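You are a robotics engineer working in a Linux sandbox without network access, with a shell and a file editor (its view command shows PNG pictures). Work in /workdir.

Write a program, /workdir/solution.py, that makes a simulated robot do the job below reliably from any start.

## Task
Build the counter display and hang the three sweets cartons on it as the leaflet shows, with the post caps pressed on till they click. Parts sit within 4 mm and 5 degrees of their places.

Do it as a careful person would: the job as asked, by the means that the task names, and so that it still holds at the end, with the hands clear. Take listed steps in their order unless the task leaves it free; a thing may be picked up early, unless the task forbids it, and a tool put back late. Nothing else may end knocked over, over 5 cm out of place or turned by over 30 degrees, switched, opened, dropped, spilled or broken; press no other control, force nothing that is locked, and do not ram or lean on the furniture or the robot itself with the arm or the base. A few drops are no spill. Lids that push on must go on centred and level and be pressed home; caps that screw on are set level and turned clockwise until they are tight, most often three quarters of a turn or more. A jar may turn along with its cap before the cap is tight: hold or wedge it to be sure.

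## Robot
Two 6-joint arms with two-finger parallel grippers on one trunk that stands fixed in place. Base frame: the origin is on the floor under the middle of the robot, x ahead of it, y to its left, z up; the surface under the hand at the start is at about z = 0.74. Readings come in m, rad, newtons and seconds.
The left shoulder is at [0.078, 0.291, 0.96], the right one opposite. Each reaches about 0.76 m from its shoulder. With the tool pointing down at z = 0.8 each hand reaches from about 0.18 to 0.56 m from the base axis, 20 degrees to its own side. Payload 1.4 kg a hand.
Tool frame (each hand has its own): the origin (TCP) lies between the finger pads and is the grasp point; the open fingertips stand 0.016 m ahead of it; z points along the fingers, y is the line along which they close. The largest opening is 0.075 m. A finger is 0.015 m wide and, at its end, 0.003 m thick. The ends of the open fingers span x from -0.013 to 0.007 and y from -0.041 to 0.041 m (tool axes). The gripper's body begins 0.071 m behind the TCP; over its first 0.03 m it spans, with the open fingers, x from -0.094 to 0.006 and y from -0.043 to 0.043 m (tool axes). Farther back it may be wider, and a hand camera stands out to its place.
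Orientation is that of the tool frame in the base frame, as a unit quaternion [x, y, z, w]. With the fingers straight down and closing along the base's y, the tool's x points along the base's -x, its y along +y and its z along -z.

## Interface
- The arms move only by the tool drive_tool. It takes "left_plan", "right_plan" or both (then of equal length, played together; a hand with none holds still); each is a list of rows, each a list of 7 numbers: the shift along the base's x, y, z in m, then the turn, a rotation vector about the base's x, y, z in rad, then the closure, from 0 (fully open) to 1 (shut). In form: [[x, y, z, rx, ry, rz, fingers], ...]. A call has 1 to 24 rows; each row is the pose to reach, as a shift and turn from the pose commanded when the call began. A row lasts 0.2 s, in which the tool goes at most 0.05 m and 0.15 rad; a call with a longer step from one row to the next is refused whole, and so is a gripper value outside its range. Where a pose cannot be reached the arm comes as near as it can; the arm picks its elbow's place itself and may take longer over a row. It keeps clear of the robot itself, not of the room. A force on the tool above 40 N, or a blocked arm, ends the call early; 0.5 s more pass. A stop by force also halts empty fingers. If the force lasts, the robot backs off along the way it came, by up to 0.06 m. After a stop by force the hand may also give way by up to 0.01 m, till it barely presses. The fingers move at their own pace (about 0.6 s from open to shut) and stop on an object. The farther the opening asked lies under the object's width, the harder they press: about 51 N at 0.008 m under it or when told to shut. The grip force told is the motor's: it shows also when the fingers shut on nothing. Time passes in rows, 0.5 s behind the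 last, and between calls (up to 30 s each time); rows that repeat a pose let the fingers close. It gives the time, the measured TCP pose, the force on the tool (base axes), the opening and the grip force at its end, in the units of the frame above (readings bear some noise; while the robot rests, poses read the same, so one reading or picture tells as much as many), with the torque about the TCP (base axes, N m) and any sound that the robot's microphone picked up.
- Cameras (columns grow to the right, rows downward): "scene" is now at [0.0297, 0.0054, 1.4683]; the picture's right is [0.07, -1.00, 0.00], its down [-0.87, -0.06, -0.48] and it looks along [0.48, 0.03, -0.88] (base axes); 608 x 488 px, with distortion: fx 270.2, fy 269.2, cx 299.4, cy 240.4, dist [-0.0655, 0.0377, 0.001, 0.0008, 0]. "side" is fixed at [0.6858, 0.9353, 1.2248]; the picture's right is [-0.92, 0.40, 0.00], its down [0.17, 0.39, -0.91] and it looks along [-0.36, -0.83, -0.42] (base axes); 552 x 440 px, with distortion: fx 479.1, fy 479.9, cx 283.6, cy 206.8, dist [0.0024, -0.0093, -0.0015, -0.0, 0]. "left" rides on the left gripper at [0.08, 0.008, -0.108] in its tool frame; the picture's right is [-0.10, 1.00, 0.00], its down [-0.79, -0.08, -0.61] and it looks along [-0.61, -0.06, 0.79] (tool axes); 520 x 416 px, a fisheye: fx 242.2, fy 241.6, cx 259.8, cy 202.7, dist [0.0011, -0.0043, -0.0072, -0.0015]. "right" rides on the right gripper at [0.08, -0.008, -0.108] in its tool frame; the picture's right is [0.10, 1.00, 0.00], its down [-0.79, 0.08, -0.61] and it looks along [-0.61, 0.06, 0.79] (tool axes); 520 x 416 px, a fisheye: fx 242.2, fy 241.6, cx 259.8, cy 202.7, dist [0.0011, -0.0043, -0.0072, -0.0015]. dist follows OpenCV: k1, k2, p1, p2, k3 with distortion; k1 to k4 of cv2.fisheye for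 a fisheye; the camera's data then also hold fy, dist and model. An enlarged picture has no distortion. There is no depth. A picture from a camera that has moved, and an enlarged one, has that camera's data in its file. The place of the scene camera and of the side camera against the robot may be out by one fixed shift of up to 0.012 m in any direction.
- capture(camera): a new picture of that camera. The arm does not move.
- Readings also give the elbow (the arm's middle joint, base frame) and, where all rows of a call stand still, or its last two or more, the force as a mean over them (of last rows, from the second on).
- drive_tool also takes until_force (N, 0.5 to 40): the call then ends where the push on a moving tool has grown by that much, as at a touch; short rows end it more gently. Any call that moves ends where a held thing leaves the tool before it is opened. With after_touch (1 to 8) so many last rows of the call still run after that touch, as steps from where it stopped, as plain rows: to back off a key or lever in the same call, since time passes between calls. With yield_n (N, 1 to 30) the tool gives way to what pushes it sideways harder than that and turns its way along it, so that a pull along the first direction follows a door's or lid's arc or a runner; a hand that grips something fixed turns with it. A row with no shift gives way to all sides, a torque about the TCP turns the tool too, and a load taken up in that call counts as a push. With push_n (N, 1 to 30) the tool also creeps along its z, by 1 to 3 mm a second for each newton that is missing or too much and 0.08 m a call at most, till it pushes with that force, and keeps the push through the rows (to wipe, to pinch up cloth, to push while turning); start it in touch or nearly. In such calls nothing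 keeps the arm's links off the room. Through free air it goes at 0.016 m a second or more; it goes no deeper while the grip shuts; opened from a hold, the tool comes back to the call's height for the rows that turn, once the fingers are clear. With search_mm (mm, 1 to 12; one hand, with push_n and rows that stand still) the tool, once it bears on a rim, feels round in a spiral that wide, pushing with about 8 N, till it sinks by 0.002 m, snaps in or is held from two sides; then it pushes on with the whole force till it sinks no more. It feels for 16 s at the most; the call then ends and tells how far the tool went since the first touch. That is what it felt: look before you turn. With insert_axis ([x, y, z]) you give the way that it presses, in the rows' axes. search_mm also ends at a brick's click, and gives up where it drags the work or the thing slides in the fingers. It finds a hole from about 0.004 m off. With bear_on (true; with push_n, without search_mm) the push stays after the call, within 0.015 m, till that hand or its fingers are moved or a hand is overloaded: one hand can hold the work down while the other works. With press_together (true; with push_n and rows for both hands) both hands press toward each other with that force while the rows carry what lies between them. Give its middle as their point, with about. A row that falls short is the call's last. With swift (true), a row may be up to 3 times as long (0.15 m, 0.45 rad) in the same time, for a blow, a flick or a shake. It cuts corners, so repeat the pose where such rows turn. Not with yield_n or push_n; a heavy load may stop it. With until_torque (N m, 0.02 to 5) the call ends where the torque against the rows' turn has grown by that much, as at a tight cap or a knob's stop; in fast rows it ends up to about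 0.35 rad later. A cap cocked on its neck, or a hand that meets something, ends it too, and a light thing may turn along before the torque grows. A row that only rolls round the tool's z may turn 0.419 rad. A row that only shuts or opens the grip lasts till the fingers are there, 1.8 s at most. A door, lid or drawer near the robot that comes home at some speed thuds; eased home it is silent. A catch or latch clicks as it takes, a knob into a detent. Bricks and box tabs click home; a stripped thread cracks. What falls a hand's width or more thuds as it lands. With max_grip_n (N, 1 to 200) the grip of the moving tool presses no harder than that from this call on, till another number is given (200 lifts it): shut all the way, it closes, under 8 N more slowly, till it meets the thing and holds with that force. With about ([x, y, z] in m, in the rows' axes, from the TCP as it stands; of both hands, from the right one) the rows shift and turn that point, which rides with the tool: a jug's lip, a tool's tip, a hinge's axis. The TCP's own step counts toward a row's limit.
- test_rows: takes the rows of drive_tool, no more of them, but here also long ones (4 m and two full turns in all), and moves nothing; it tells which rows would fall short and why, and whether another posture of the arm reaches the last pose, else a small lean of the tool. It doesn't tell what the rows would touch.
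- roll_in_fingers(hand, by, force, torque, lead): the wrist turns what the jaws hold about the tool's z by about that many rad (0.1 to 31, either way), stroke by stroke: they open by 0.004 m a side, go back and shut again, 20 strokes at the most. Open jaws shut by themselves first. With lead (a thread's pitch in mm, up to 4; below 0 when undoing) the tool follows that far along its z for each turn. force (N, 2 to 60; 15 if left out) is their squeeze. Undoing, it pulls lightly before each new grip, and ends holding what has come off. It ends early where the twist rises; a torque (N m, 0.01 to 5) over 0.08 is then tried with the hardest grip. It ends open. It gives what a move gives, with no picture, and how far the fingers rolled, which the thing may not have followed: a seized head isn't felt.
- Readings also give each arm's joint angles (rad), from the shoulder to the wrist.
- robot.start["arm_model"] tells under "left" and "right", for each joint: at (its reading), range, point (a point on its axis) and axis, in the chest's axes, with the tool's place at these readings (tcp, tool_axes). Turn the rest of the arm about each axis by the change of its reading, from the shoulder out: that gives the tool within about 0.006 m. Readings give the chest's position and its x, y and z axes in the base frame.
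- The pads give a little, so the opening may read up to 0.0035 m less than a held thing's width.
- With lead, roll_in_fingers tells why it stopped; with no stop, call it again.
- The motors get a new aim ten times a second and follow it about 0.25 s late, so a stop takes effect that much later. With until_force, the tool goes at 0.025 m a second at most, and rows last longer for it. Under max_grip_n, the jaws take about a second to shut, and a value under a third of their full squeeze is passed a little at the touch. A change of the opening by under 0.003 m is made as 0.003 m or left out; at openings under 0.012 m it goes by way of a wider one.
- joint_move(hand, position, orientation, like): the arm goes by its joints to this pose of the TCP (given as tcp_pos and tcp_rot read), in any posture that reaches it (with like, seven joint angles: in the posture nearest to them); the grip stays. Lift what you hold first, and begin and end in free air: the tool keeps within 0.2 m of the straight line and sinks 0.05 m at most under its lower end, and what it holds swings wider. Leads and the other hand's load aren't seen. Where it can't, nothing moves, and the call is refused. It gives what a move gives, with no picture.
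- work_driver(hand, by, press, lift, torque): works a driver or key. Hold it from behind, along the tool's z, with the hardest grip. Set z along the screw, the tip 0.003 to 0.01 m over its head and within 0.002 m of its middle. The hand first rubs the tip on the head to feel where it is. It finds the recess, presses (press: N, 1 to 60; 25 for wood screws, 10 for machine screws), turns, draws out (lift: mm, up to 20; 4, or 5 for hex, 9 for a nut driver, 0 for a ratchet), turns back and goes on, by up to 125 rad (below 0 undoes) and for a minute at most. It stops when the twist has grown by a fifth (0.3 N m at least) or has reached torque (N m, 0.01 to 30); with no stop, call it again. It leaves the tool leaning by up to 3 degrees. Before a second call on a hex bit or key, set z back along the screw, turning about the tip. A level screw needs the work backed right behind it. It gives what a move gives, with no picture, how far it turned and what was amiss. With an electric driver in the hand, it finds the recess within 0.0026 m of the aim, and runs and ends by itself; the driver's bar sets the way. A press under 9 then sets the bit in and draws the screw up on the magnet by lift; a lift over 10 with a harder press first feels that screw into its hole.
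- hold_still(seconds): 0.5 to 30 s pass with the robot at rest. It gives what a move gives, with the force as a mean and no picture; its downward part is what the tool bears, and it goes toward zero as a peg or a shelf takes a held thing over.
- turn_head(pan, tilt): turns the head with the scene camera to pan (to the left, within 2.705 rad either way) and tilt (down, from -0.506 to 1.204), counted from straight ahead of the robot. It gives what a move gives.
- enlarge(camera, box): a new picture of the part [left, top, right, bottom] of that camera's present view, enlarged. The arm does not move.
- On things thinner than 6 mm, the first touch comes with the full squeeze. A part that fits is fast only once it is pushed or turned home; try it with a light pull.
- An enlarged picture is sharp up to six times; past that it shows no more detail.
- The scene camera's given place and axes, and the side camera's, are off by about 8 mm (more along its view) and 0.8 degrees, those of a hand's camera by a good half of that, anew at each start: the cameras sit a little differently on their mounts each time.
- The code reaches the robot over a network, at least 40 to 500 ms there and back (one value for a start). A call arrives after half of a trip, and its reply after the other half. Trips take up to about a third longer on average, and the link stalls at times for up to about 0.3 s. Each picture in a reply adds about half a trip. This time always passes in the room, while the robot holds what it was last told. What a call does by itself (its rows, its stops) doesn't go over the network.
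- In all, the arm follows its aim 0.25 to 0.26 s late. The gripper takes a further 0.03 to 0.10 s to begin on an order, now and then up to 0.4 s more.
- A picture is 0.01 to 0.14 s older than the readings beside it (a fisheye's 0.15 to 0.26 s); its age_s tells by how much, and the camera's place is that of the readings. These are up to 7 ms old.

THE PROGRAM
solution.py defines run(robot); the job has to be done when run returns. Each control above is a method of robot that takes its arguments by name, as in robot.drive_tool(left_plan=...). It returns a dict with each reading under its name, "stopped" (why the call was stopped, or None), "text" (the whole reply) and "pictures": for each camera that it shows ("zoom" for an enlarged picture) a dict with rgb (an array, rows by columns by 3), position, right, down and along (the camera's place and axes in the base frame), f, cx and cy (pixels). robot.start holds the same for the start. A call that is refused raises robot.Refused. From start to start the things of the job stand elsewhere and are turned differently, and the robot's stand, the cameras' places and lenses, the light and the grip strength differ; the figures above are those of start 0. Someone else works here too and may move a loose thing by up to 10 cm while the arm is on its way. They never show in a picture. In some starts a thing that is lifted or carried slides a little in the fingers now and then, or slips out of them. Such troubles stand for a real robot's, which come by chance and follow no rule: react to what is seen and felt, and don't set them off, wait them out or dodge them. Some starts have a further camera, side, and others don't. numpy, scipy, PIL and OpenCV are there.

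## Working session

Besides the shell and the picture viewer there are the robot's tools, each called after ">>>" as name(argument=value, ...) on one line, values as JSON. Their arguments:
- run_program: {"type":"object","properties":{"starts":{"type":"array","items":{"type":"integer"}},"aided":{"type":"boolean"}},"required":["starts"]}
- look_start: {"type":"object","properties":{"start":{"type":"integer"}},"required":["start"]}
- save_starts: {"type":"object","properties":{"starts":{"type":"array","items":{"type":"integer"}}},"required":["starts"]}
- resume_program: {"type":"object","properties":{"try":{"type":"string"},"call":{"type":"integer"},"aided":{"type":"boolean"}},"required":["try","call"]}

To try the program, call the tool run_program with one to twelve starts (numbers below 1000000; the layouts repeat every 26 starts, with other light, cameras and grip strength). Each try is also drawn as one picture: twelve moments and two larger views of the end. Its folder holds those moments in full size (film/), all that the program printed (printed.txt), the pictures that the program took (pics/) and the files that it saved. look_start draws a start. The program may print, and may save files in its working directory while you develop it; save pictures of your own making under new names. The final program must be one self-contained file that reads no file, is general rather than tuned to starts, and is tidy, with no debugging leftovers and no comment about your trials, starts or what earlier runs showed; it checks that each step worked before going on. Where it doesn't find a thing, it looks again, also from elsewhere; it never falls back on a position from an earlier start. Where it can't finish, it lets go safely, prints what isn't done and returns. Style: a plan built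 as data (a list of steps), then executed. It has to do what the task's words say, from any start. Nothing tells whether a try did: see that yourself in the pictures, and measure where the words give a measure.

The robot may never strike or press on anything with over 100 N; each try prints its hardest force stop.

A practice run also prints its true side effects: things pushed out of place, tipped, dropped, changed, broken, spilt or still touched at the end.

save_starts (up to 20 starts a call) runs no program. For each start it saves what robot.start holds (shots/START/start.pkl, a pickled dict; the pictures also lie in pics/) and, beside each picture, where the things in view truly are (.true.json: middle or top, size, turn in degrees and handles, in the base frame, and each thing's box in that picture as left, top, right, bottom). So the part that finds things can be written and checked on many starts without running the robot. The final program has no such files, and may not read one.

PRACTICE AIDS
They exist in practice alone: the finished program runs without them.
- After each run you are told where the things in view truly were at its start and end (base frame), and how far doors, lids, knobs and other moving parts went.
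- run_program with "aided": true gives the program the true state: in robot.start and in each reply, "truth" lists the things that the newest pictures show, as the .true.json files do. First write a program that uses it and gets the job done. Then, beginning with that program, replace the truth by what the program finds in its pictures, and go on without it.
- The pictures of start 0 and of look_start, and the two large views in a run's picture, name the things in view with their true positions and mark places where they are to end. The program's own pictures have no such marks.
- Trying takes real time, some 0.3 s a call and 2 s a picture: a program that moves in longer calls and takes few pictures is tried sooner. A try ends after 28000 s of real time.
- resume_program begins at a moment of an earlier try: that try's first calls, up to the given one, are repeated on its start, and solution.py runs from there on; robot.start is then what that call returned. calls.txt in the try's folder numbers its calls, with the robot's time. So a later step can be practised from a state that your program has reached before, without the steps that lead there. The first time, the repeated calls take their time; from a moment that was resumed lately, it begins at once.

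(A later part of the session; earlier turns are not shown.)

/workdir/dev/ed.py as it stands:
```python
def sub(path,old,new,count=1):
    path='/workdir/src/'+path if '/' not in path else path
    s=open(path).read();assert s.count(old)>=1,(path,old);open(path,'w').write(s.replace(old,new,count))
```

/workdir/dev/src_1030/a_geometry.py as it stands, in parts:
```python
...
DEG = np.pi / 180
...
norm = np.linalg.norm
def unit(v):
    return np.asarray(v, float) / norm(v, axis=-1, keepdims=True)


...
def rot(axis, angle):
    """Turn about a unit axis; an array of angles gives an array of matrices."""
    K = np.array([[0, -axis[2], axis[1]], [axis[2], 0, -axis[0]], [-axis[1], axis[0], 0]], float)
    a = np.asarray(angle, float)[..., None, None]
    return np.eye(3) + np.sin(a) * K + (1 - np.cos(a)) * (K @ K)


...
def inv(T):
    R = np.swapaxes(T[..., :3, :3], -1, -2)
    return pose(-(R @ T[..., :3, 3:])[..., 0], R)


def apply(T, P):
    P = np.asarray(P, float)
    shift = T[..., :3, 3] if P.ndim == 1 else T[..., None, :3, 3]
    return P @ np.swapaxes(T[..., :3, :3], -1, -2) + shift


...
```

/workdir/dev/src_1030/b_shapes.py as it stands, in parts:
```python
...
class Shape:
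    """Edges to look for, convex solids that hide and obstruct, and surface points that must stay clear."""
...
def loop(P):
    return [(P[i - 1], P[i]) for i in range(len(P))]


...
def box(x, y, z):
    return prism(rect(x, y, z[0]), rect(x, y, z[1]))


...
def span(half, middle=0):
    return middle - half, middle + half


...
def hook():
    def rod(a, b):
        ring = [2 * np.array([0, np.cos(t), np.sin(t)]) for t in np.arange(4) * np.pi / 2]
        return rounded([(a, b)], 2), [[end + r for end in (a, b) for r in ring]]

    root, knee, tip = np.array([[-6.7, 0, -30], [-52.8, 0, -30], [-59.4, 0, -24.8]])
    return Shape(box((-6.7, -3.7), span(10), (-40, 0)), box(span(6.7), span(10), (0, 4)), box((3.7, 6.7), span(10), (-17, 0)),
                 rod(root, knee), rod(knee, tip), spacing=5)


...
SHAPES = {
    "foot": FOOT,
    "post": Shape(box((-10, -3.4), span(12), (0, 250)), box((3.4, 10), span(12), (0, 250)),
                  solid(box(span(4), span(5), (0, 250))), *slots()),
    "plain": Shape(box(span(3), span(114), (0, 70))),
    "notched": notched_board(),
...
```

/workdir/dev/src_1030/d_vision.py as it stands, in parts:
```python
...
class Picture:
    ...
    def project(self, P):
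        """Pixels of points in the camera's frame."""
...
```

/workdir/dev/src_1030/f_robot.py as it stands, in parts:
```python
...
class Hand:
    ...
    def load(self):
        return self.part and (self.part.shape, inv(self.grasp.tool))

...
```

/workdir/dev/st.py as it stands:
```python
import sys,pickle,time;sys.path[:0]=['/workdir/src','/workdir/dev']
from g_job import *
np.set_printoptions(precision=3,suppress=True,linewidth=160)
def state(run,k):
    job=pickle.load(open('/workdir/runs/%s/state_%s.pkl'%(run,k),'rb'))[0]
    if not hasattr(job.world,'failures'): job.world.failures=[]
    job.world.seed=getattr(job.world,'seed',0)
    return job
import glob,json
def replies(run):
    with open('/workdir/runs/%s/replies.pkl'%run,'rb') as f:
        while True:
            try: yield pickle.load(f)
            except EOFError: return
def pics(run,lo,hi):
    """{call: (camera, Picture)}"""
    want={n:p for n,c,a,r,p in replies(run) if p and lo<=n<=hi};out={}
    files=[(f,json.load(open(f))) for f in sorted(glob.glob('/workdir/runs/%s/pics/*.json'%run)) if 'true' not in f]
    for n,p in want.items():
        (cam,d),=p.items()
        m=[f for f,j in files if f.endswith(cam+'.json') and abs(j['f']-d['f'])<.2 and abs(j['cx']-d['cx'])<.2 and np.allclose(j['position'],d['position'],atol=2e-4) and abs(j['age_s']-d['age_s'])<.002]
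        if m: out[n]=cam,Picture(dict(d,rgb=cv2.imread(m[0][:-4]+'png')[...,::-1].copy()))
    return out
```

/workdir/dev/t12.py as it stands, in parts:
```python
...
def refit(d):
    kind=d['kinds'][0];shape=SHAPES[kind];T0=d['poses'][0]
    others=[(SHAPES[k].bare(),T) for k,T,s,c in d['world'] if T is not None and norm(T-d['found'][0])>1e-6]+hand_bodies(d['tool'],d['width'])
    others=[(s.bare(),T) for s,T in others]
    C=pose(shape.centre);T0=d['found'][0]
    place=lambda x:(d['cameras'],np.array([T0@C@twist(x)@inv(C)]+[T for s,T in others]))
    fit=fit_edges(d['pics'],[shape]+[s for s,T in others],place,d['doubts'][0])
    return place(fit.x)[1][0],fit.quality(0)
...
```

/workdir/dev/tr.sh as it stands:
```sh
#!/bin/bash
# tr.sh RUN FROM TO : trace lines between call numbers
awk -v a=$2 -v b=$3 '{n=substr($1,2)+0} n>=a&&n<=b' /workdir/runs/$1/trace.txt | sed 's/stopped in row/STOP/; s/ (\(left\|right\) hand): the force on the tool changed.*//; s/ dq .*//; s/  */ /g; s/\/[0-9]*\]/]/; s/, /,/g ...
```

```bash
cd /workdir; cat src/e_finding.py
```

```text
from d_vision import *  # DEV


# ---------------------------------------------------------------- finding loose things

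# How much a pixel has a colour, from its log ratios red/green and blue/green and its log brightness, all against the mat's.
COLOURS = {
    "red": lambda r, b, light: ramp(r, 0.65, 0.85) * ramp(b, -0.75, -0.55),
    "pink": lambda r, b, light: ramp(r, 0.22, 0.34) * ramp(r, 1.1, 0.85) * ramp(b, -0.08, 0.02),
    "yellow": lambda r, b, light: ramp(-b, 0.45, 0.6) * ramp(-b / r.clip(0.1), 2.05, 2.45),
    "blue": lambda r, b, light: ramp(b - r, 0.12, 0.22) * ramp(light, -1.1, -0.9),
    "black": lambda r, b, light: np.max([ramp(light, -0.3, -0.7) * ramp(np.abs(r), 0.25, 0.15) * ramp(b, -0.3, -0.15),
                                         ramp(light, -1, -1.3) * ramp(r, 0.65, 0.5),
                                         0.5 * ramp(b, 0.015, 0.035) * ramp(np.abs(r - 0.04), 0.06, 0.04)], axis=0),
    "metal": lambda r, b, light: ramp(light, 0.1, 0.3) * ramp(np.hypot(r, b), 0.25, 0.15),
    "white": lambda r, b, light: ramp(light, 0.05, 0.2) * ramp(np.hypot(r, b), 0.2, 0.1),
}


def find_foot(pic):
    """The kit's rough pose, from the one dark rectangle of the foot's size that has lighter mat all round."""
    x, y = np.meshgrid(np.arange(150, 850, 5), np.arange(-550, 550, 5), indexing="ij")
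    uv = pic.project(apply(inv(pic.told), np.stack([x, y, np.full_like(x, MAT_Z + 5)], -1) * MM)).astype(np.float32)
    light = np.log(cv2.remap(pic.smooth, uv, None, cv2.INTER_LINEAR, borderMode=cv2.BORDER_REPLICATE)[..., 1])
    found = []
    for yaw in range(-20, 21, 4):
        u, v = rot(Z, -yaw * DEG)[:2, :2] @ np.mgrid[-150:151:5, -210:211:5].reshape(2, -1)
        beyond = np.maximum(np.abs(u) - 65, np.abs(v) - 150).reshape(61, 85)
        inner, outer = (-20 < beyond) & (beyond < 0), (0 < beyond) & (beyond < 20)
        contrast = cv2.filter2D(light, -1, outer / outer.sum() - inner / inner.sum())
        found.append((contrast.max(), x.flat[contrast.argmax()], y.flat[contrast.argmax()], yaw))
    _, x, y, yaw = max(found)
    return at(x, y, MAT_Z) @ turn(Z, yaw)


class View:
    """A picture with its camera's true pose, the arms' bodies at that time, and its colours against the mat's."""

    def __init__(self, pic, camera, arms, mat):
        self.pic, self.camera, self.eye, self.arms = pic, camera, camera[:3, 3], arms
        level = np.log(cv2.GaussianBlur(pic.rgb.astype(np.float32), (0, 0), 0.9) * 100 / mat + 3) - np.log(103)
        self.colours = level[..., 0] - level[..., 1], level[..., 2] - level[..., 1], level[..., 1]

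    def mask(self, colour):
        return COLOURS[colour](*self.colours).astype(np.float32)

    def tint(self, colour, P):
        u, v = self.pic.project(apply(inv(self.camera), P)).round().clip(0, self.pic.size - 1).astype(int).T
        return self.mask(colour)[v, u]

    def ground(self, uv, z):
        rays = self.pic.rays(uv) @ self.camera[:3, :3].T
        return self.eye + rays * (z - self.eye[2]) / np.minimum(rays[:, 2:], -0.05)

    def covered(self, P, bodies):
        return hidden(P, self.eye, planes_of(bodies), -1.5 * MM) | hidden(P, self.eye, planes_of(self.arms), -8 * MM)

    def grain(self, P):
        """The width of two pixels at these points."""
        return 2 * norm(P - self.eye, axis=1) / self.pic.focal[0]

    def spots(self, part, bodies):
        """Middles of the patches of the part's colour that no known body explains and that are about its size."""
        mask = self.mask(part.colour)[::2, ::2] > 0.6
        uv = np.argwhere(mask)[:, ::-1] * 2
        if not len(uv):
            return []
        P = self.ground(uv, 0.003)
        keep = (P[:, :2] > np.array([TABLE_X[0], TABLE_Y[0] - 60]) * MM).all(1) & (P[:, :2] < np.array([TABLE_X[1], TABLE_Y[1]]) * MM).all(1)
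        keep &= self.pic.shows(apply(inv(self.camera), P))
        rim = 5 * MM if part.colour == "black" else 0       # leaves out the strips of shadow
        keep &= cv2.distanceTransform(mask.astype(np.uint8), cv2.DIST_L2, 3)[mask] * self.grain(P) > rim
        keep[keep] = ~self.covered(P[keep], bodies)
        mask[mask] = keep
        _, _, stats, middles = cv2.connectedComponentsWithStats(cv2.morphologyEx(mask.astype(np.uint8), cv2.MORPH_OPEN, np.ones((2, 2))))
        if len(middles) < 2:
            return []
        size = np.sort(np.ptp(part.shape.corners, axis=0))
        P = self.ground(2 * middles[1:], size[0] / 2)
        share = stats[1:, 4] * self.grain(P) ** 2 / np.prod(size[1:] - 1.5 * rim)
        return [(min(s, 1 / s), p) for s, p in zip(share, P) if 0.12 < s < 5]

    def patch(self, part, middle, radius, bodies, n=56):
        """A small straight view of a place: the projection into it, and how each pixel speaks for the part being there."""
        along = unit(middle - self.eye)
        right = unit(np.cross(self.camera[:3, 1], along))
        frame, distance = pose(self.eye, np.array([right, np.cross(along, right), along]).T), norm(middle - self.eye)
        focal = n / 2 * distance / radius
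        v, u = (np.mgrid[:n, :n].reshape(2, -1) - (n - 1) / 2) / focal
        P = apply(frame, np.c_[u, v, np.ones(n * n)] * distance)
        seen = apply(inv(self.camera), P)
        uv = self.pic.project(seen).astype(np.float32).reshape(n, n, 2)
        vote = 2 * cv2.remap(self.mask(part.colour), uv, None, cv2.INTER_LINEAR).ravel() - 1
        floor = self.ground(uv, 0.003)
        front = np.where(P[:, 2:] > floor[:, 2:], P, floor)
        valid = self.pic.shows(seen) & ~self.covered(front, bodies) & ~((vote > -0.4) & self.covered(floor, bodies))
        return np.array([[focal, 0, (n - 1) / 2], [0, focal, (n - 1) / 2], [0, 0, 1]]) @ inv(frame)[:3], (vote * valid).reshape(n, n)


def mat_colour(pic, camera, bodies):
    P = np.stack(np.meshgrid(np.linspace(*MAT_X, 14)[1:-1], np.linspace(*MAT_Y, 30)[1:-1], 1), -1).reshape(-1, 3) * MM
    P = P[pic.shows(apply(inv(camera), P)) & ~hidden(P, camera[:3, 3], planes_of(bodies))]
    u, v = pic.project(apply(inv(camera), P)).round().astype(int).T
    return np.median(pic.rgb[v, u], axis=0) if len(P) >= 15 else None


@functools.cache
def stable_turns(shape):
    """The turns that lay a shape on each face that it can rest on."""
    hull, turns, done = ConvexHull(shape.corners), [], []
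    middle = shape.points.mean(0)
    for plane in hull.equations:
        foot = middle - (plane @ np.append(middle, 1)) * plane[:3]
        if (hull.equations @ np.append(foot, 1)).max() < 1e-6 and all(plane[:3] @ d < 0.999 for d in done):
            done.append(plane[:3])
            turns.append(Rotation.align_vectors([-Z], [plane[:3]])[0].as_matrix())
    return np.array(turns)


def outlines(shape, M, size):
    """Masks of the shape as each of the projections M draws it."""
    masks = np.zeros((len(M), *size), np.uint8)
    for hull in shape.hulls:
        corners = np.swapaxes(M[..., :3] @ hull.T + M[..., 3:], 1, 2)
        for mask, uv in zip(masks, np.ascontiguousarray(16 * corners[..., :2] / corners[..., 2:], np.int32)):
            cv2.fillConvexPoly(mask, cv2.convexHull(uv), 1, cv2.LINE_8, 4)
    return masks


def outline_votes(shape, T, patches):
    """For each pose, how much of the colour in the patches its outline takes in, less what it covers wrongly."""
    total = sum((outlines(shape, projection @ T, vote.shape) * vote).sum((1, 2)) for projection, vote in patches)
    return total / (1 + sum(vote.clip(0).sum() for _, vote in patches))


def unrest(shape, xy, R, level):
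    """How much higher, as a share of its size, a shape lies when turned by R than when level: it would fall back."""
    return apply(dropped(shape, xy, R) - dropped(shape, xy, level), shape.centre)[:, 2].clip(0) / shape.radius


def outline_poses(shape, middle, patches):
    """The resting poses whose outlines fit best, a few for each face, with their votes."""
    rng, found = np.random.default_rng(4), []
    for face in stable_turns(shape):
        x = np.r_[middle[:2], 0, 0, 0] + rng.normal(size=(120, 5)) * [0.3 * shape.radius, 0.3 * shape.radius, 10, 0, 0]
        for k, spread in enumerate((1, 0.7, 0.45, 0.3, 0.2, 0)):
            level = rot(Z, x[:, 2]) @ face
            R = Rotation.from_rotvec(x[:, 3:] @ np.eye(2, 3)).as_matrix() @ level
            T = dropped(shape, x[:, :2], R)
            votes = outline_votes(shape, T, patches) - 0.12 * norm(x[:, 3:], axis=1) - unrest(shape, x[:, :2], R, level)
            order = np.argsort(-votes)
            if k == 2 and found and votes.max() < max(v for v, _ in found) - 0.25:
                break
            best = order[np.unique((x[order, 2] % (2 * np.pi) // (np.pi / 4)).astype(int), return_index=True)[1]]
            best = best[np.argsort(-votes[best])][:(8, 6, 4, 4, 4, 4)[k]]
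            result = list(zip(votes[best], T[best]))
            noise = rng.normal(size=(60, 5)) * [0.15 * shape.radius, 0.15 * shape.radius, 0.3, 0.3, 0.3] * spread
            noise[::2, 3:] = 0
            x = np.vstack([x[best], np.resize(x[best], (60, 5)) + noise])
        found += result
    return sorted(found, key=lambda f: -f[0])


def fit_part(part, T, views, bodies, spread):
    """Fits the part's edges, starting from pose T, with this spread in the kit's axes. Gives the pose and its match."""
    bodies = bodies + views[-1].arms
    shapes, poses = [part.shape] + [shape.bare() for shape, _ in bodies], [place for _, place in bodies]
    centre = pose(apply(T, part.shape.centre))

    def place(x):
        return [v.camera for v in views], np.array([centre @ twist(x) @ inv(centre) @ T] + poses)

    fit = fit_edges([v.pic for v in views], shapes, place, np.diag(spread**2), slack=0.0005)
    return place(fit.x)[1][0], fit.quality(0)


def levelled(shape, R):
    """The turn nearest to R in which the shape rests on a face."""
    downs = -stable_turns(shape)[:, 2] @ R.T
    return Rotation.align_vectors([-Z], [downs[downs[:, 2].argmin()]])[0].as_matrix() @ R


def best_views(views, middle, merit):
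    """Up to three views of a spot from different places, those with most merit and detail."""
    views = [v for v in views if v.pic.shows(apply(inv(v.camera), middle[None]))[0]]
    views.sort(key=lambda v: -merit(v) * np.sqrt(v.pic.focal[0] / norm(v.eye - middle)))
    return [v for k, v in enumerate(views) if all(norm(v.eye - other.eye) > 0.03 for other in views[:k])][:3]


def confirm(part, T, views, bodies):
    """How well the pictures agree with the part being at about pose T (nan if they don't show it), and its pose there."""
    P = apply(T, part.shape.points)
    shown = {v: v.pic.shows(apply(inv(v.camera), P)) & ~hidden(P, v.eye, planes_of(bodies + v.arms)) for v in views}
    views = best_views([v for v in views if shown[v].mean() > 0.25], P.mean(0), lambda v: shown[v].sum())
    if not views:
        return np.nan, T
    T, match = fit_part(part, T, views, bodies, sigmas(2.5, 2))
    tint = np.concatenate([v.tint(part.colour, apply(T, part.shape.points[shown[v]])) for v in views]).mean()
    DEBUG.append((1, match, tint, 0, T, views))  # DEV
    return (match - 0.15) * (ramp(tint, 0, 0.4) if part.colour in ("red", "yellow", "pink") else 1), T


def identify(part, middle, views, bodies):
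    """How well the pictures agree with the part lying at a spot, and its pose there."""
    patch = functools.cache(lambda view: view.patch(part, middle, 1.7 * part.shape.radius, bodies))
    views = best_views(views, middle, lambda view: patch(view)[1].clip(0).sum())
    if not views:
        return 0, None
    patches, shape, starts = [patch(view) for view in views], part.shape, []
    poses = outline_poses(shape, middle, patches)
    for vote, T in poses:
        if vote > max(0.2, poses[0][0] - 0.3) and len(starts) < 10 and not any(same_pose(part, T, other, 0.006, 0.4) for other in starts):
            starts.append(T)

    def judge(T, loose):
        T, match = fit_part(part, T, views, bodies, sigmas(2, 6) if loose else sigmas((3, 3, 0.5), (0.7, 0.7, 6)))
        vote = outline_votes(shape, T[None], patches)[0]
        level = levelled(shape, T[:3, :3])
        wobble = unrest(shape, apply(T, shape.centre)[None, :2], T[:3, :3], level)[0]
        tilted = norm(level[2] - T[2, :3]) * shape.radius > 2.5 * MM
        same_face = part.pose is not None and max((T @ same)[2, :3] @ part.pose[2, :3] for same in SAME[part.kind]) > 0.8
        odds = ((0.9 if tilted else 0.75) if loose else 1) * (1.25 if same_face else 1) * max(1 - 2 * wobble, 0.5)
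        DEBUG.append((odds * match * np.sqrt(max(vote, 0)), match, vote, (wobble, 0.9 if loose else 1), T, views))  # DEV
        return odds * match**2 * np.sqrt(max(vote, 0)), match * vote, T

    starts += [] if part.pose is None else [part.pose]
    flat = [judge(dropped(shape, apply(T, shape.centre)[None, :2], levelled(shape, T[:3, :3]))[0], False) for T in starts]
    tilted = sorted((judge(T, True) for T in starts), key=lambda f: -f[0])
    return max([(0, 0, None), *flat, *tilted, *(judge(T, True) for *_, T in tilted[:2])], key=lambda f: f[0])[1:]


DEBUG = []  # DEV


def search(part, views, bodies):
    """How well the pictures agree with the likeliest pose of a part that may lie anywhere, and that pose."""
    spots = sorted((s for v in views for s in v.spots(part, bodies)), key=lambda s: -s[0])
    spots = [p for k, (_, p) in enumerate(spots) if all(norm(p - q) > 0.6 * part.shape.radius for _, q in spots[:k])]
    best = (0, None)
    for middle in spots[:8]:
        best = max(best, identify(part, middle, views, bodies), key=lambda f: f[0])
        if best[0] > 0.3:
            break
    return best
```

```bash
cd /workdir; dev/tr.sh 019_start149 244 301 175 | grep -v miss | cut -c1-175 | head -40; echo; grep -h entered runs/019_start13[27]/trace.txt | grep "\[.*\].*\[" | head -24
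```

```text
[244 364] leg hook 7.5 left at [-32.0,0.0,-24.0] z [0.57,0.0,-0.82] w4 -> notch 1 [25.0,0.0,192.0]
[247 370] look058 l m0.63/380 cam[0.2 0.6 1.1 0.1 0.0 -0.1] | hook q0.66 d[0.5 0.1 -0.4 0.0 -0.4 -0.1] ERR[2.1,0.1,0.6] yaw-0 tilt 0/1
[248 374] drive left 7 {'until_force': 12} F [-0.3,0.7,-0.1] w 0.0168 0.0 
[252 378] drive left 1 {'max_grip_n': 50.0} F [0.5,-0.8,-0.4] w 0.0026 51.2 
[255 380] look059 l m0.59/226 cam[0.5 -0.3 1.1 0.1 -0.0 -0.0] | hook q0.43 d[0.2 0.7 -1.8 0.1 5.6 -0.1] ERR[0.2,0.6,-1.4] yaw-0 tilt 8/1
[255 380] leg hook 0.9 left at [-32.0,-1.0,-23.0] z [0.65,-0.0,-0.76] w4 -> notch 0 [25.0,70.0,192.0]
[258 385] look060 l m0.70/295 cam[-0.7 -0.4 0.1 0.0 -0.2 0.0] | hook q0.47 d[-1.1 0.3 3.3 -0.0 -1.2 0.6] ERR[-1.2,0.0,0.8] yaw1 tilt 0/5 | notched q0.64 d[-0.5 0.2 -0.1 -0.1 -
[260 389] probe 5.3
[261 393] probe 4.8
[262 398] probe 4.8
[265 400] look061 l m0.70/285 cam[0.4 -0.3 0.6 -0.0 -0.0 -0.1] | hook q0.41 d[-0.2 0.1 0.7 0.0 -1.7 0.1] ERR[-1.5,0.4,1.6] yaw1 tilt 0/3 | notched q0.62 d[-0.3 0.1 0.0 -0.1 -0
[267 400] look062 l m0.70/287 cam[0.4 -0.3 0.5 -0.0 -0.0 -0.1] | hook q0.46 d[1.9 -0.5 -3.5 -0.6 5.1 -1.1] ERR[0.4,-0.0,-2.0] yaw0 tilt 5/3 | notched q0.62 d[-0.0 -0.1 0.0 -0.
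[271 403] look063 l m0.70/272 cam[-0.1 -0.1 0.1 -0.0 -0.1 -0.0] | hook qnan d[1.0 0.4 3.1 0.1 -2.9 0.4] ERR[1.1,0.8,-2.0] yaw-0 tilt 1/7 | notched q0.61 d[0.0 -0.0 0.0 0.0 0.1
[273 407] probe 6.6
[274 408] entered 8.9 [ 3.7 -0.3 7.6 3.2 -33.1 5.5]
[279 414] entered 7.2 [ 3. 0.2 6.3 -7.9 -20.9 2.1]
[282 417] entered 7.0 [ 3.6 1.1 6. -5. -24.2 2.5]
[285 420] entered 5.6 [ 2.3 -0.8 4.9 11.3 -15.1 8.8]
[290 426] entered 6.0 [ 2.2 2.8 5.1 5.4 -20.8 5. ]
[297 434] drive left 7 {} F [-0.6,-0.2,0.0] w 0.0168 0.1 heard: thud
[299 434] look064 l m0.58/357 cam[0.3 0.1 0.5 0.1 -0.0 -0.1] | hook q0.10 d[0.1 -1.1 0.2 -0.1 -0.1 0.5] ERR[-0.6,61.3,133.4] yaw83 tilt 1/62
[301 434] look065 l m0.59/356 cam[0.3 -0.0 0.5 0.1 -0.0 -0.1] | hook q0.17 d[-9.1 -4.7 4.2 -7.1 5.3 -5.3] ERR[-0.6,61.3,133.4] yaw83 tilt 1/62
[301 434] TROUBLE the hook is not where it was 

[195 278/320] entered 5.9 [  1.6  -1.2   5.1  -9.6 -16.2   0.3]
[200 283/327] entered 9.3 [  0.4  -0.9   7.9 -13.9 -25.9   9.3]
[203 286/332] entered 1.5 [ 0.6  0.7  1.5 -4.2 -0.3 -5.5]
[244 352/406] entered 8.0 [  0.5  -0.8   7.6  -7.5 -12.7 -12.5]
[248 356/413] entered 9.0 [  0.7  -0.5   8.5   0.  -16.3  -8.3]
[250 359/416] entered 8.4 [  1.4   1.2   7.9  -0.  -16.3  -7.3]
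[255 364/424] entered 1.0 [-0.6 -0.7  0.9 -3.5  0.2  2.3]
[278 393/455] entered 0.0 [ 1.7  0.7 -0.1  1.3 -3.4 -0.2]
[192 283/354] entered 4.0 [ 2.3  0.8  3.9 -1.9 -3.   6.2]
[197 288/360] entered 10.6 [  3.8   0.4   9.5   6.8 -29.8   5.8]
[200 292/364] entered 1.6 [ 0.3  1.3  1.2 -9.  -7.  -0.2]
[222 319/393] entered 2.1 [-0.7 -0.5  2.  -2.5  4.3 -5.5]
[271 384/459] entered 1.5 [-1.2 -0.4  1.3 -8.1  6.9 -3. ]
```

```bash
cd /workdir; python3 dev/m.py 019_start149 0.62 60 62 63; cat dev/m.py | head -20
```

```text
import sys,cv2,numpy as np
# m.py run scale looks...
run=sys.argv[1];k=float(sys.argv[2])
ims=[cv2.resize(cv2.imread(f'/workdir/runs/{run}/looks/{int(n):03d}.jpg'),None,fx=k,fy=k,interpolation=cv2.INTER_AREA) for n in sys.argv[3:]]
w=max(i.shape[1] for i in ims)
cv2.imwrite('/tmp/a.png',np.vstack([np.pad(i,((0,0),(0,w-i.shape[1]),(0,0))) for i in ims]))
```

View /tmp/a.png

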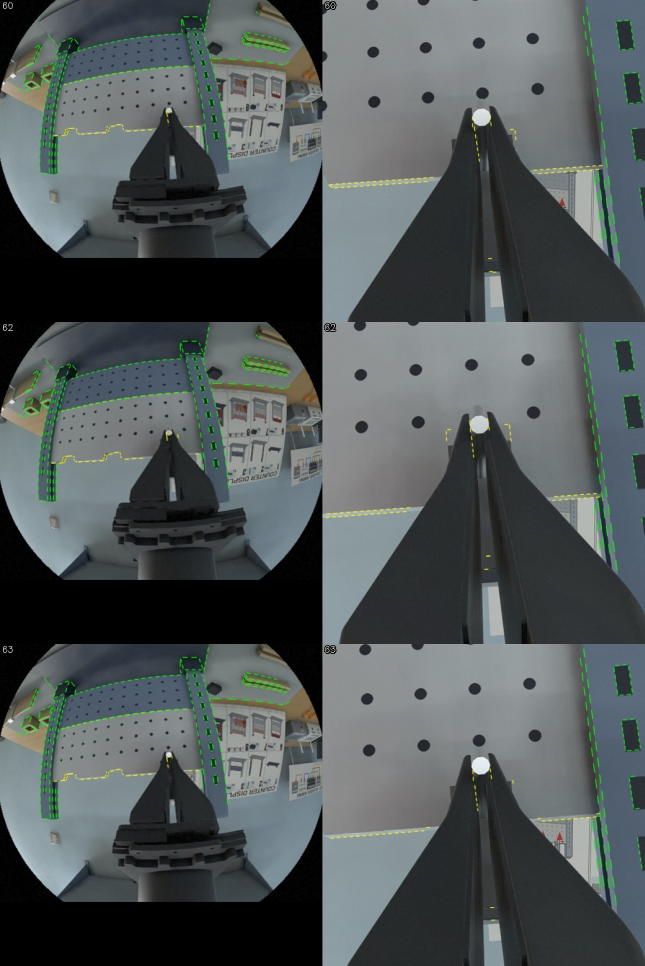

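```bash
cd /workdir
for d in runs/01[5-9]_*; do grep -h "leg hook\|entered\|probe\|leg sign" $d/trace.txt | sed 's/^\[[^]]*\] //' | awk -v d=${d##*/} '$1=="leg"{ if(s&&r) print s,r; s=($2=="hook")?d" "$4" "$6 $7" z"$10 $11 $12" "$15 $16:""; r=""; next} {if(s) r=r" "substr($1,1,1) $2} END{if(s&&r) print s,r}'; done | grep notch | cut -c1-130; cat src/d_vision.py | sed -n 60,165p
```

```text
015_start39 right [-26.0,-1.0, z[0.73,-0.01,-0.68] notch0  p10.7 e2.4
015_start39 right [-26.0,0.0, z[0.71,0.0,-0.71] notch1  p4.6 p3.9 p3.6 p12.5 e-0.1
015_start39 right [-26.0,0.0, z[0.71,0.0,-0.71] notch2  p10.8 e1.3
015_start47 right [-25.0,-1.0, z[0.73,0.01,-0.69] notch0  p9.1 e1.0
015_start47 right [-26.0,0.0, z[0.64,0.0,-0.77] notch1  p10.7 e1.6
015_start47 right [-26.0,0.0, z[0.71,0.0,-0.71] notch2  p9.9 e0.1
015_start54 left [-36.0,-0.0, z[0.97,-0.0,-0.26] notch0  p10.7 e-1.2
015_start54 right [-27.0,1.0, z[0.72,-0.0,-0.69] notch1  p2.7 p11.5 e0.9
015_start54 right [-26.0,0.0, z[0.71,0.0,-0.71] notch2  p9.8 e2.1
015_start66 left [-26.0,0.0, z[0.71,0.0,-0.71] notch0  p12.3 e1.4
015_start66 right [-39.0,0.0, z[0.57,0.0,-0.82] notch1  p6.6 e5.1 p1.4 p2.6 p4.0 p1.6 p3.2 p4.1 p2.1 p3.2 p3.4 p2.8 p2.8 p4.3 p4.0
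015_start66 left [-26.0,0.0, z[0.71,0.0,-0.71] notch2  p12.3 e0.2
017_start106 left [-35.0,-0.0, z[0.95,0.02,-0.31] notch0  p6.7 e1.4
017_start106 right [-23.0,-0.0, z[0.7,-0.02,-0.71] notch2  p10.3 e1.9
017_start106 left [-35.0,0.0, z[0.87,0.0,-0.5] notch1  p11.5 e0.1
017_start106 left [-36.0,-0.0, z[0.87,0.02,-0.49] notch1  p9.4 e5.5 p10.9 e0.9
017_start106 right [-23.0,-0.0, z[0.7,-0.02,-0.71] notch2  p9.9 e1.6
017_start107 left [-27.0,0.0, z[0.73,0.01,-0.68] notch0  p11.7 e0.5
017_start107 right [-27.0,0.0, z[0.77,0.0,-0.64] notch1  p12.3 e2.3
017_start107 right [-25.0,-1.0, z[0.68,-0.02,-0.73] notch2  p10.2 e1.5
017_start118 left [-29.0,-1.0, z[0.78,0.01,-0.63] notch0  p11.7 e1.4
017_start118 left [-27.0,-1.0, z[0.74,0.01,-0.67] notch1  p11.7 e1.1
017_start118 right [0.0,-2.0, z[0.0,0.34,-0.94] notch2  p1.1 p1.1 p0.5 p11.7 e1.2
017_start121 right [-29.0,1.0, z[0.71,-0.0,-0.71] notch0  p10.0 e-0.1
017_start121 right [-28.0,1.0, z[0.71,0.0,-0.71] notch1  p5.1 p9.0 e0.2
017_start121 right [-29.0,1.0, z[0.72,0.02,-0.69] notch2  p12.1 e-0.7
017_start123 right [0.0,-2.0, z[0.0,0.34,-0.94] notch2  p1.4 p1.2 p0.7 p5.0 p4.0 p4.5 p12.8 e-0.3
017_start123 right [-35.0,0.0, z[0.91,0.0,-0.42] notch0  p8.3 e5.1 p8.7 e4.7 p10.7 e1.1
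017_start125 right [-25.0,-0.0, z[0.71,0.0,-0.7] notch0  p11.4 e1.9
017_start125 right [-37.0,0.0, z[0.26,0.0,-0.97] notch1  p13.2 e0.2
017_start125 right [-26.0,0.0, z[0.72,0.02,-0.69] notch2  p8.0 e7.2 p9.8 e1.0
019_start132 left [-42.0,0.0, z[0.99,0.0,-0.13] notch0  p11.2 e5.9 e9.3 e1.5
019_start132 right [-27.0,0.0, z[0.77,0.0,-0.64] notch1  p1.9 p4.3 p4.2 p4.3 p5.5 p3.4 p8.9 e8.0 e9.0 e8.4 e1.0
019_start132 right [-26.0,0.0, z[0.71,0.0,-0.71] notch2  p12.2 e0.0
019_start133 left [-28.0,-2.0, z[0.77,-0.0,-0.64] notch0  p10.0 e0.4
019_start133 right [-27.0,0.0, z[0.77,0.0,-0.64] notch1  p13.6 e1.0
019_start133 right [-26.0,0.0, z[0.71,0.0,-0.71] notch2  p9.9 e1.2
019_start137 left [-27.0,-0.0, z[0.75,0.01,-0.66] notch0  p11.2 e4.0 e10.6 e1.6
019_start137 left [-41.0,0.0, z[0.77,0.0,-0.64] notch1  p10.9 e2.1
019_start137 left [-27.0,-0.0, z[0.74,0.01,-0.67] notch2  p9.2 e1.5
019_start147 right [-26.0,0.0, z[0.71,0.0,-0.71] notch0  p12.7 e0.4
019_start147 right [-26.0,0.0, z[0.71,0.0,-0.71] notch1  p9.7 e0.7
019_start147 right [-26.0,0.0, z[0.71,0.0,-0.71] notch2  p12.0 e0.2
019_start149 left [-32.0,-1.0, z[0.65,-0.0,-0.76] notch0  p5.3 p4.8 p4.8 p6.6 e8.9 e7.2 e7.0 e5.6 e6.0
019_start149 left [-1.0,4.0, z[0.01,-0.62,-0.78] notch2  p10.1 e0.7
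019_start149 right [-28.0,0.0, z[0.94,0.0,-0.34] notch0  p-0.7 p11.5 e0.0
    inside = pic.shows(P, -20)
    length = (norm(np.gradient(pic.project(P), axis=1), axis=-1) * inside).sum(1)
    count = np.where(length < 4, 0, np.clip(length // chunk, 1, most)).astype(int)
    first, last = inside.argmax(1) / n, 1 - inside[:, ::-1].argmax(1) / n
    e = np.repeat(np.arange(len(edges)), count)
    share = ((last - first)[e] / count[e])[:, None]
    index = (np.arange(len(e)) - np.repeat(np.cumsum(count) - count, count))[:, None]
    along = edges[e, 1] - edges[e, 0]
    middle, half = edges[e, 0] + (first[e, None] + (index + 0.5) * share) * along, 0.4 * share * along
    owner, eyes = owner[e], (inv(poses) @ camera)[:, :3, 3]
    middle += radii[e, None] * unit(np.cross(along, middle - eyes[owner]))
    P = apply(poses[owner], np.stack([middle - half, middle, middle + half], 1))
    ok = pic.shows(apply(inv(camera), P)).all(1)
    ok[ok] = ~hidden(P[ok].reshape(-1, 3), camera[:3, 3], planes_of(zip(shapes, poses))).reshape(-1, 3).any(1)
    for k in np.unique(owner[ok]):
        i = np.flatnonzero(ok & (owner == k))
        ok[i] = ~crowded(middle[i] - eyes[k], half[i], shapes[k].centre - eyes[k], pic.focal[0])
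    return owner[ok], middle[ok], half[ok]


def edge_hits(pic, uv, along, reach):
    """The five clearest steps of colour across each edge piece: their offsets in pixels and their strengths."""
    across = unit(along) @ [[0, 1], [-1, 0]]
    along = along * np.minimum(1, 12 / norm(along, axis=1, keepdims=True))
    offsets = np.arange(-(n := int(min(reach.max(), 70)) + 3), n + 1)
    grid = (uv[:, None, None] + offsets[:, None] * across[:, None, None]
            + np.linspace(-1, 1, 7)[:, None, None] * along[:, None, None]).astype(np.float32).reshape(-1, len(offsets), 2)
    colour = cv2.remap(pic.smooth, grid, None, cv2.INTER_LINEAR, borderMode=cv2.BORDER_REPLICATE).reshape(len(uv), 7, -1, 3)
    slope = colour[:, :, 2:] - colour[:, :, :-2]
    step, noise = norm(slope.mean(1), axis=-1), norm(slope.std(1), axis=-1)
    before, peak, after = step[:, :-2], step[:, 1:-1], step[:, 2:]
    offset = offsets[2:-2] + 0.5 * (after - before) / np.maximum(2 * peak - before - after, 1e-6)
    strength = (peak - 0.8 * noise[:, 1:-1] - 0.05).clip(0)
    strength = np.where((peak > before) & (peak >= after) & (np.abs(offset) < reach[:, None]), strength / (strength + 0.35), 0)
    best = np.argsort(-strength * np.exp(-0.5 * (offset / reach[:, None]) ** 2), axis=1)[:, :5]
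    return np.take_along_axis(offset, best, 1), np.take_along_axis(strength, best, 1)


def guesses(J, offset, strength, prior, sigma, order, width=200):
    """Beam search over which step belongs to which edge piece; gives the likeliest changes of the unknowns."""
    x, P, score = np.zeros((1, J.shape[1])), prior[None], np.zeros(1)
    for i in order:
        gain = P @ J[i]
        variance = gain @ J[i] + sigma[i] ** 2
        miss = offset[i] - (x @ J[i])[:, None]
        likely = np.log((strength[i] + 1e-9) * 14 / np.sqrt(variance)[:, None]) - 0.5 * miss**2 / variance[:, None]
        total = (score[:, None] + np.c_[likely, np.full(len(x), -1.0)]).ravel()
        keep = np.argsort(-total)[:width]
        keep = keep[total[keep] > total.max() - 15]
        h, c = np.divmod(keep, miss.shape[1] + 1)
        K = gain[h] / variance[h, None] * (c < miss.shape[1])[:, None]
        x = x[h] + K * miss[h, c.clip(0, miss.shape[1] - 1), None]
        P, score = P[h] - K[:, :, None] * gain[h, None], total[keep]
    return x


def refine(J, offset, strength, weight, x0, x, sigma):
    """Robust least squares from many first guesses x at once: the best, its information, each piece's match."""
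    for k in (3, 2, 1.4, 1, 1, 1):
        w = strength * np.exp(-0.5 * ((offset - (x @ J.T)[..., None]) / (k * sigma[:, None])) ** 2)
        total, match = w.sum(2), w.max(2)
        trust = total / (total + 0.08) * np.sqrt(match) / (k * sigma) ** 2
        H = weight + (J.T * trust[:, None]) @ J
        x = np.linalg.solve(H, ((trust * (w * offset).sum(2) / (total + 1e-12)) @ J - weight @ x0)[..., None])[..., 0]
    best = (np.log1p(8 * match).sum(1) - 0.5 * (((x + x0) @ weight) * (x + x0)).sum(1)).argmax()
    return x[best], H[best], match[best]


@dataclass
class Fit:
    x: np.ndarray
    information: np.ndarray
    owner: np.ndarray   # for each edge piece, the shape that it belongs to
    match: np.ndarray   # and how well the picture agrees with it

    def quality(self, k):
        match = self.match[self.owner == k]
        return match.sum() / (len(match) + 3)


def fit_edges(pics, shapes, place, prior, rounds=3, slack=0.0003):
    """Finds the unknowns x for which the edges fit the pictures. place(x) gives the cameras' and the shapes' poses."""
    n, eps, rng = len(prior), 1e-5, np.random.default_rng(0)
    weight, spread = np.linalg.inv(prior), prior
    fit = Fit(np.zeros(n), weight, np.zeros(0), np.zeros(0))
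    for k in range(rounds):
        cameras, poses = (np.array(a) for a in zip(*[place(fit.x + d) for d in eps * np.eye(n + 1, n, -1)]))
        data = []
        for c, pic in enumerate(pics):
            owner, middle, half = edge_pieces(pic, cameras[0, c], shapes, poses[0])
            if not len(owner):
                continue
            T = (inv(cameras[:, c, None]) @ poses)[:, owner]
            P = apply(T, middle[:, None])[:, :, 0]
            uv = pic.project(P)
            along = pic.project(apply(T[0], (middle + half)[:, None])[:, 0]) - uv[0]
            J = ((uv[1:] - uv[0]) * (unit(along) @ [[0, 1], [-1, 0]])).sum(2).T / eps
            sigma = np.hypot(0.5, slack * pic.focal[0] / norm(P[0], axis=1))
            reach = 3 * np.sqrt(((J @ spread) * J).sum(1) + sigma**2) + 1.5
            data.append((J, *edge_hits(pic, uv[0], along, reach), sigma, owner))
        if not data:
            break
        J, offset, strength, sigma, owner = (np.concatenate(d) for d in zip(*data))
        starts = [np.zeros((1, n))]
        for _ in range(3 if k == 0 else 0):
            good = rng.permutation(np.flatnonzero(strength.max(1) > 0.3))grep: runs/016_start39/trace.txt: No such file or directory
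```

```bash
cd /workdir/dev; cat > /tmp/q3.py <<'E'
from st import *
out=[]
for run,k,i in (('019_start149',58,1),('019_start149',58,2),('019_start149',59,1)):
    d=pickle.load(open('/workdir/runs/%s/looks/%03d.pkl'%(run,k),'rb'))
    if i>=len(d['pics']): continue
    from draw import overlay
    p=d['pics'][i];T=d['found'][0];cam=d['cameras'][i]
    uv=p.project(apply(inv(cam)@T,SHAPES['hook'].corners));c=(uv.min(0)+uv.max(0))/2;h=np.ptp(uv,axis=0).max()*.7
    im=cv2.warpAffine(p.rgb[...,::-1],np.array([[200/h,0,200-c[0]*200/h],[0,200/h,200-c[1]*200/h]]),(400,400),flags=cv2.INTER_CUBIC)
    for P in ([-59.4,0,-24.8],[-52.8,0,-30],[-6.7,0,-30]):
        u=(p.project(apply(inv(cam)@T,np.array([P])*MM))[0]-c)*200/h+200;cv2.circle(im,tuple(u.round().astype(int)),2,(0,0,255),-1)
    out.append(im)
cv2.imwrite('/tmp/a.png',np.hstack(out))
E
PYTHONPATH=.:$PYTHONPATH python3 /tmp/q3.py
```

```text
(no output)
```

View /tmp/a.png

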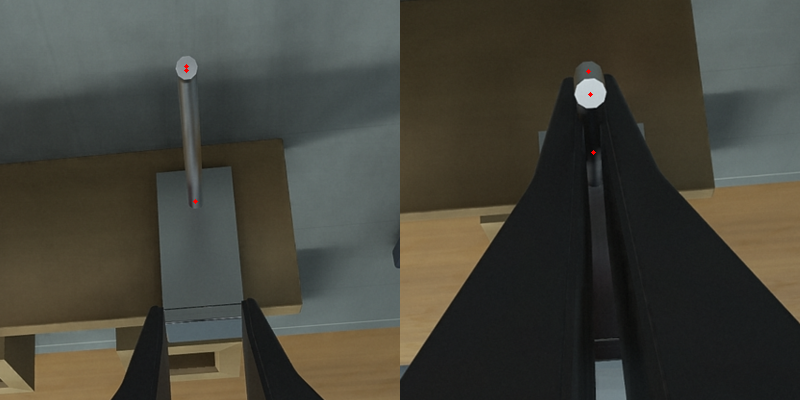

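```bash
cd /workdir; cat dev/t12.py; sed -n 30,58p src/d_vision.py
```

```text
# refit saved looks (first doubted part only) with variants; compare with truth
from st import *
import d_vision,tracing
CROWDED=d_vision.crowded
def load(f):
    d=pickle.load(open(f,'rb'))
    for p in d['pics']: p.smooth=cv2.GaussianBlur(np.sqrt(p.rgb.astype(np.float32)+4),(0,0),.7)
    return d
def refit(d):
    kind=d['kinds'][0];shape=SHAPES[kind];T0=d['poses'][0]
    others=[(SHAPES[k].bare(),T) for k,T,s,c in d['world'] if T is not None and norm(T-d['found'][0])>1e-6]+hand_bodies(d['tool'],d['width'])
    others=[(s.bare(),T) for s,T in others]
    C=pose(shape.centre);T0=d['found'][0]
    place=lambda x:(d['cameras'],np.array([T0@C@twist(x)@inv(C)]+[T for s,T in others]))
    fit=fit_edges(d['pics'],[shape]+[s for s,T in others],place,d['doubts'][0])
    return place(fit.x)[1][0],fit.quality(0)
def err(d,T):
    kind=d['kinds'][0];c=apply(T,SHAPES[kind].centre)
    ts=[t for t in d['truth'] if tracing.NAMES[kind] in t['name'] and 'tilt' in t]
    if not ts: return None
    t=min(ts,key=lambda t:norm(apply(inv(d['K']),t['centre'])-c))
    if t['tilt']>8: return None
    yaw=(np.arctan2(T[1,1],T[0,1])/DEG-t['yaw']+45)%90-45
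    return np.r_[1000*(c-apply(inv(d['K']),t['centre'])),yaw]
if __name__=='__main__':
    R=collections.defaultdict(list)
    for f in sorted(glob.glob('/workdir/runs/017*/looks/*.pkl'))[int(sys.argv[1])::int(sys.argv[2])]:
        d=load(f)
        if not d['kinds'] or err(d,d['found'][0]) is None: continue
        row=[]
        for e in (lambda s,*a:np.zeros(len(s),bool),CROWDED):
            d_vision.crowded=e;T,q=refit(d);row.append(np.r_[err(d,T),q])
        R[d['kinds'][0]].append(row)
    for k,v in R.items():
        v=np.array(v);v=v[(np.abs(v[:,:,:3]).max((1,2))<8)];print(k,len(v))
        for j in range(2): print('   ',np.sqrt((v[:,j,:4]**2).mean(0)).round(2),np.percentile(np.abs(v[:,j,3]),90).round(1),v[:,j,4].mean().round(2))
        return xy * self.focal + self.middle

    def rays(self, uv):
        K = np.array([[self.focal[0], 0, self.middle[0]], [0, self.focal[1], self.middle[1]], [0, 0, 1]])
        undistort = cv2.fisheye.undistortPoints if self.model == "fisheye" else cv2.undistortPoints
        xy = undistort(np.asarray(uv, float).reshape(-1, 1, 2), K, self.dist).reshape(-1, 2)
        return unit(np.c_[xy, np.ones(len(xy))])

    def shows(self, P, border=3):
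        uv = self.project(P)
        inside = (P[..., 2] > 0.02) & (uv > border).all(-1) & (uv < self.size - 1 - border).all(-1)
        return inside & (norm(uv - self.middle, axis=-1) < 0.47 * self.size[0] - border) if self.model == "fisheye" else inside


def crowded(sight, half, centre, focal):
    """Which edge pieces run so close inside another that a picture cannot tell them apart. All is relative to the eye."""
    across, far = unit(np.cross(half, sight)), norm(sight, axis=1, keepdims=True)
    across *= np.where(across @ centre > 0, -1, 1)[:, None]
    along = np.cross(across, sight / far)
    inward = -sight @ across.T
    beside = np.abs(sight / far @ along.T) < 1.25 * np.abs((half * along).sum(1)) / far.T
    return (beside & (np.abs(across @ across.T) > 0.97) & (inward > 1e-7) & (inward < np.maximum(1.2 * MM, 2.5 * far / focal))).any(1)


def edge_pieces(pic, camera, shapes, poses, chunk=14, most=10):
    """Short visible pieces of the shapes' edges: the shape's index, the middle and half the piece in its frame."""
    owner = np.concatenate([np.full(len(s.edges), k) for k, s in enumerate(shapes)])
    edges, radii = np.concatenate([s.edges for s in shapes]), np.concatenate([s.radii for s in shapes])
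    seen, n = apply((inv(camera) @ poses)[owner], edges), 24
```

```bash
cd /workdir; cat > /tmp/e4.py <<'E'
from ed import sub
sub('/workdir/src/b_shapes.py','''    return Shape(box((-6.7, -3.7), span(10), (-40, 0)), box(span(6.7), span(10), (0, 4)), box((3.7, 6.7), span(10), (-17, 0)),
                 rod(root, knee), rod(knee, tip), spacing=5)''','''    end = tip + 2.05 * rot(unit(tip - knee), np.arange(8) * np.pi / 4) @ Y
    return Shape(box((-6.7, -3.7), span(10), (-40, 0)), box(span(6.7), span(10), (0, 4)), box((3.7, 6.7), span(10), (-17, 0)),
                 rod(root, knee), rod(knee, tip), (loop(end), []), spacing=5)''')
E
PYTHONPATH=dev python3 /tmp/e4.py; cat > dev/t16.py <<'E'
from t12 import *
new=SHAPES['hook'];old=copy.copy(new);old.edges,old.radii=new.edges[:-8],new.radii[:-8]
R=[]
for f in sorted(glob.glob('/workdir/runs/01[79]*/looks/*.pkl')):
    d=pickle.load(open(f,'rb'))
    if d['kinds'][:1]!=['hook'] or d['width']>.006: continue
    d=load(f);row=[]
    for sh in (old,new):
        SHAPES['hook']=sh;T,q=refit(d);c=apply(T,sh.centre)
        ts=[t for t in d['truth'] if 'hook' in t['name'] and 'tilt' in t]
        t=min(ts,key=lambda t:norm(apply(inv(d['K']),t['centre'])-c))
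        row.append(np.r_[1000*(c-apply(inv(d['K']),t['centre'])),np.arccos(T[2,2].clip(-1,1))/DEG-t['tilt'],q,t['tilt']])
    if row[0][5]<12 and norm(row[0][:3])<9: R.append(row)
R=np.array(R);print(len(R))
for j in range(2): print(R[:,j,:5].mean(0).round(2),R[:,j,:4].std(0).round(2),np.percentile(np.abs(R[:,j,3]),[50,90,97]).round(1))
E
cd dev; OMP_NUM_THREADS=1 python3 t16.py
```

```text
77
[ 0.85 -0.34  0.28 -0.04  0.55] [1.56 1.01 1.22 2.45] [0.9 4.1 7.2]
[ 0.47 -0.32  0.32 -0.25  0.59] [1.43 1.   1.19 1.97] [0.9 2.4 5.9]
```

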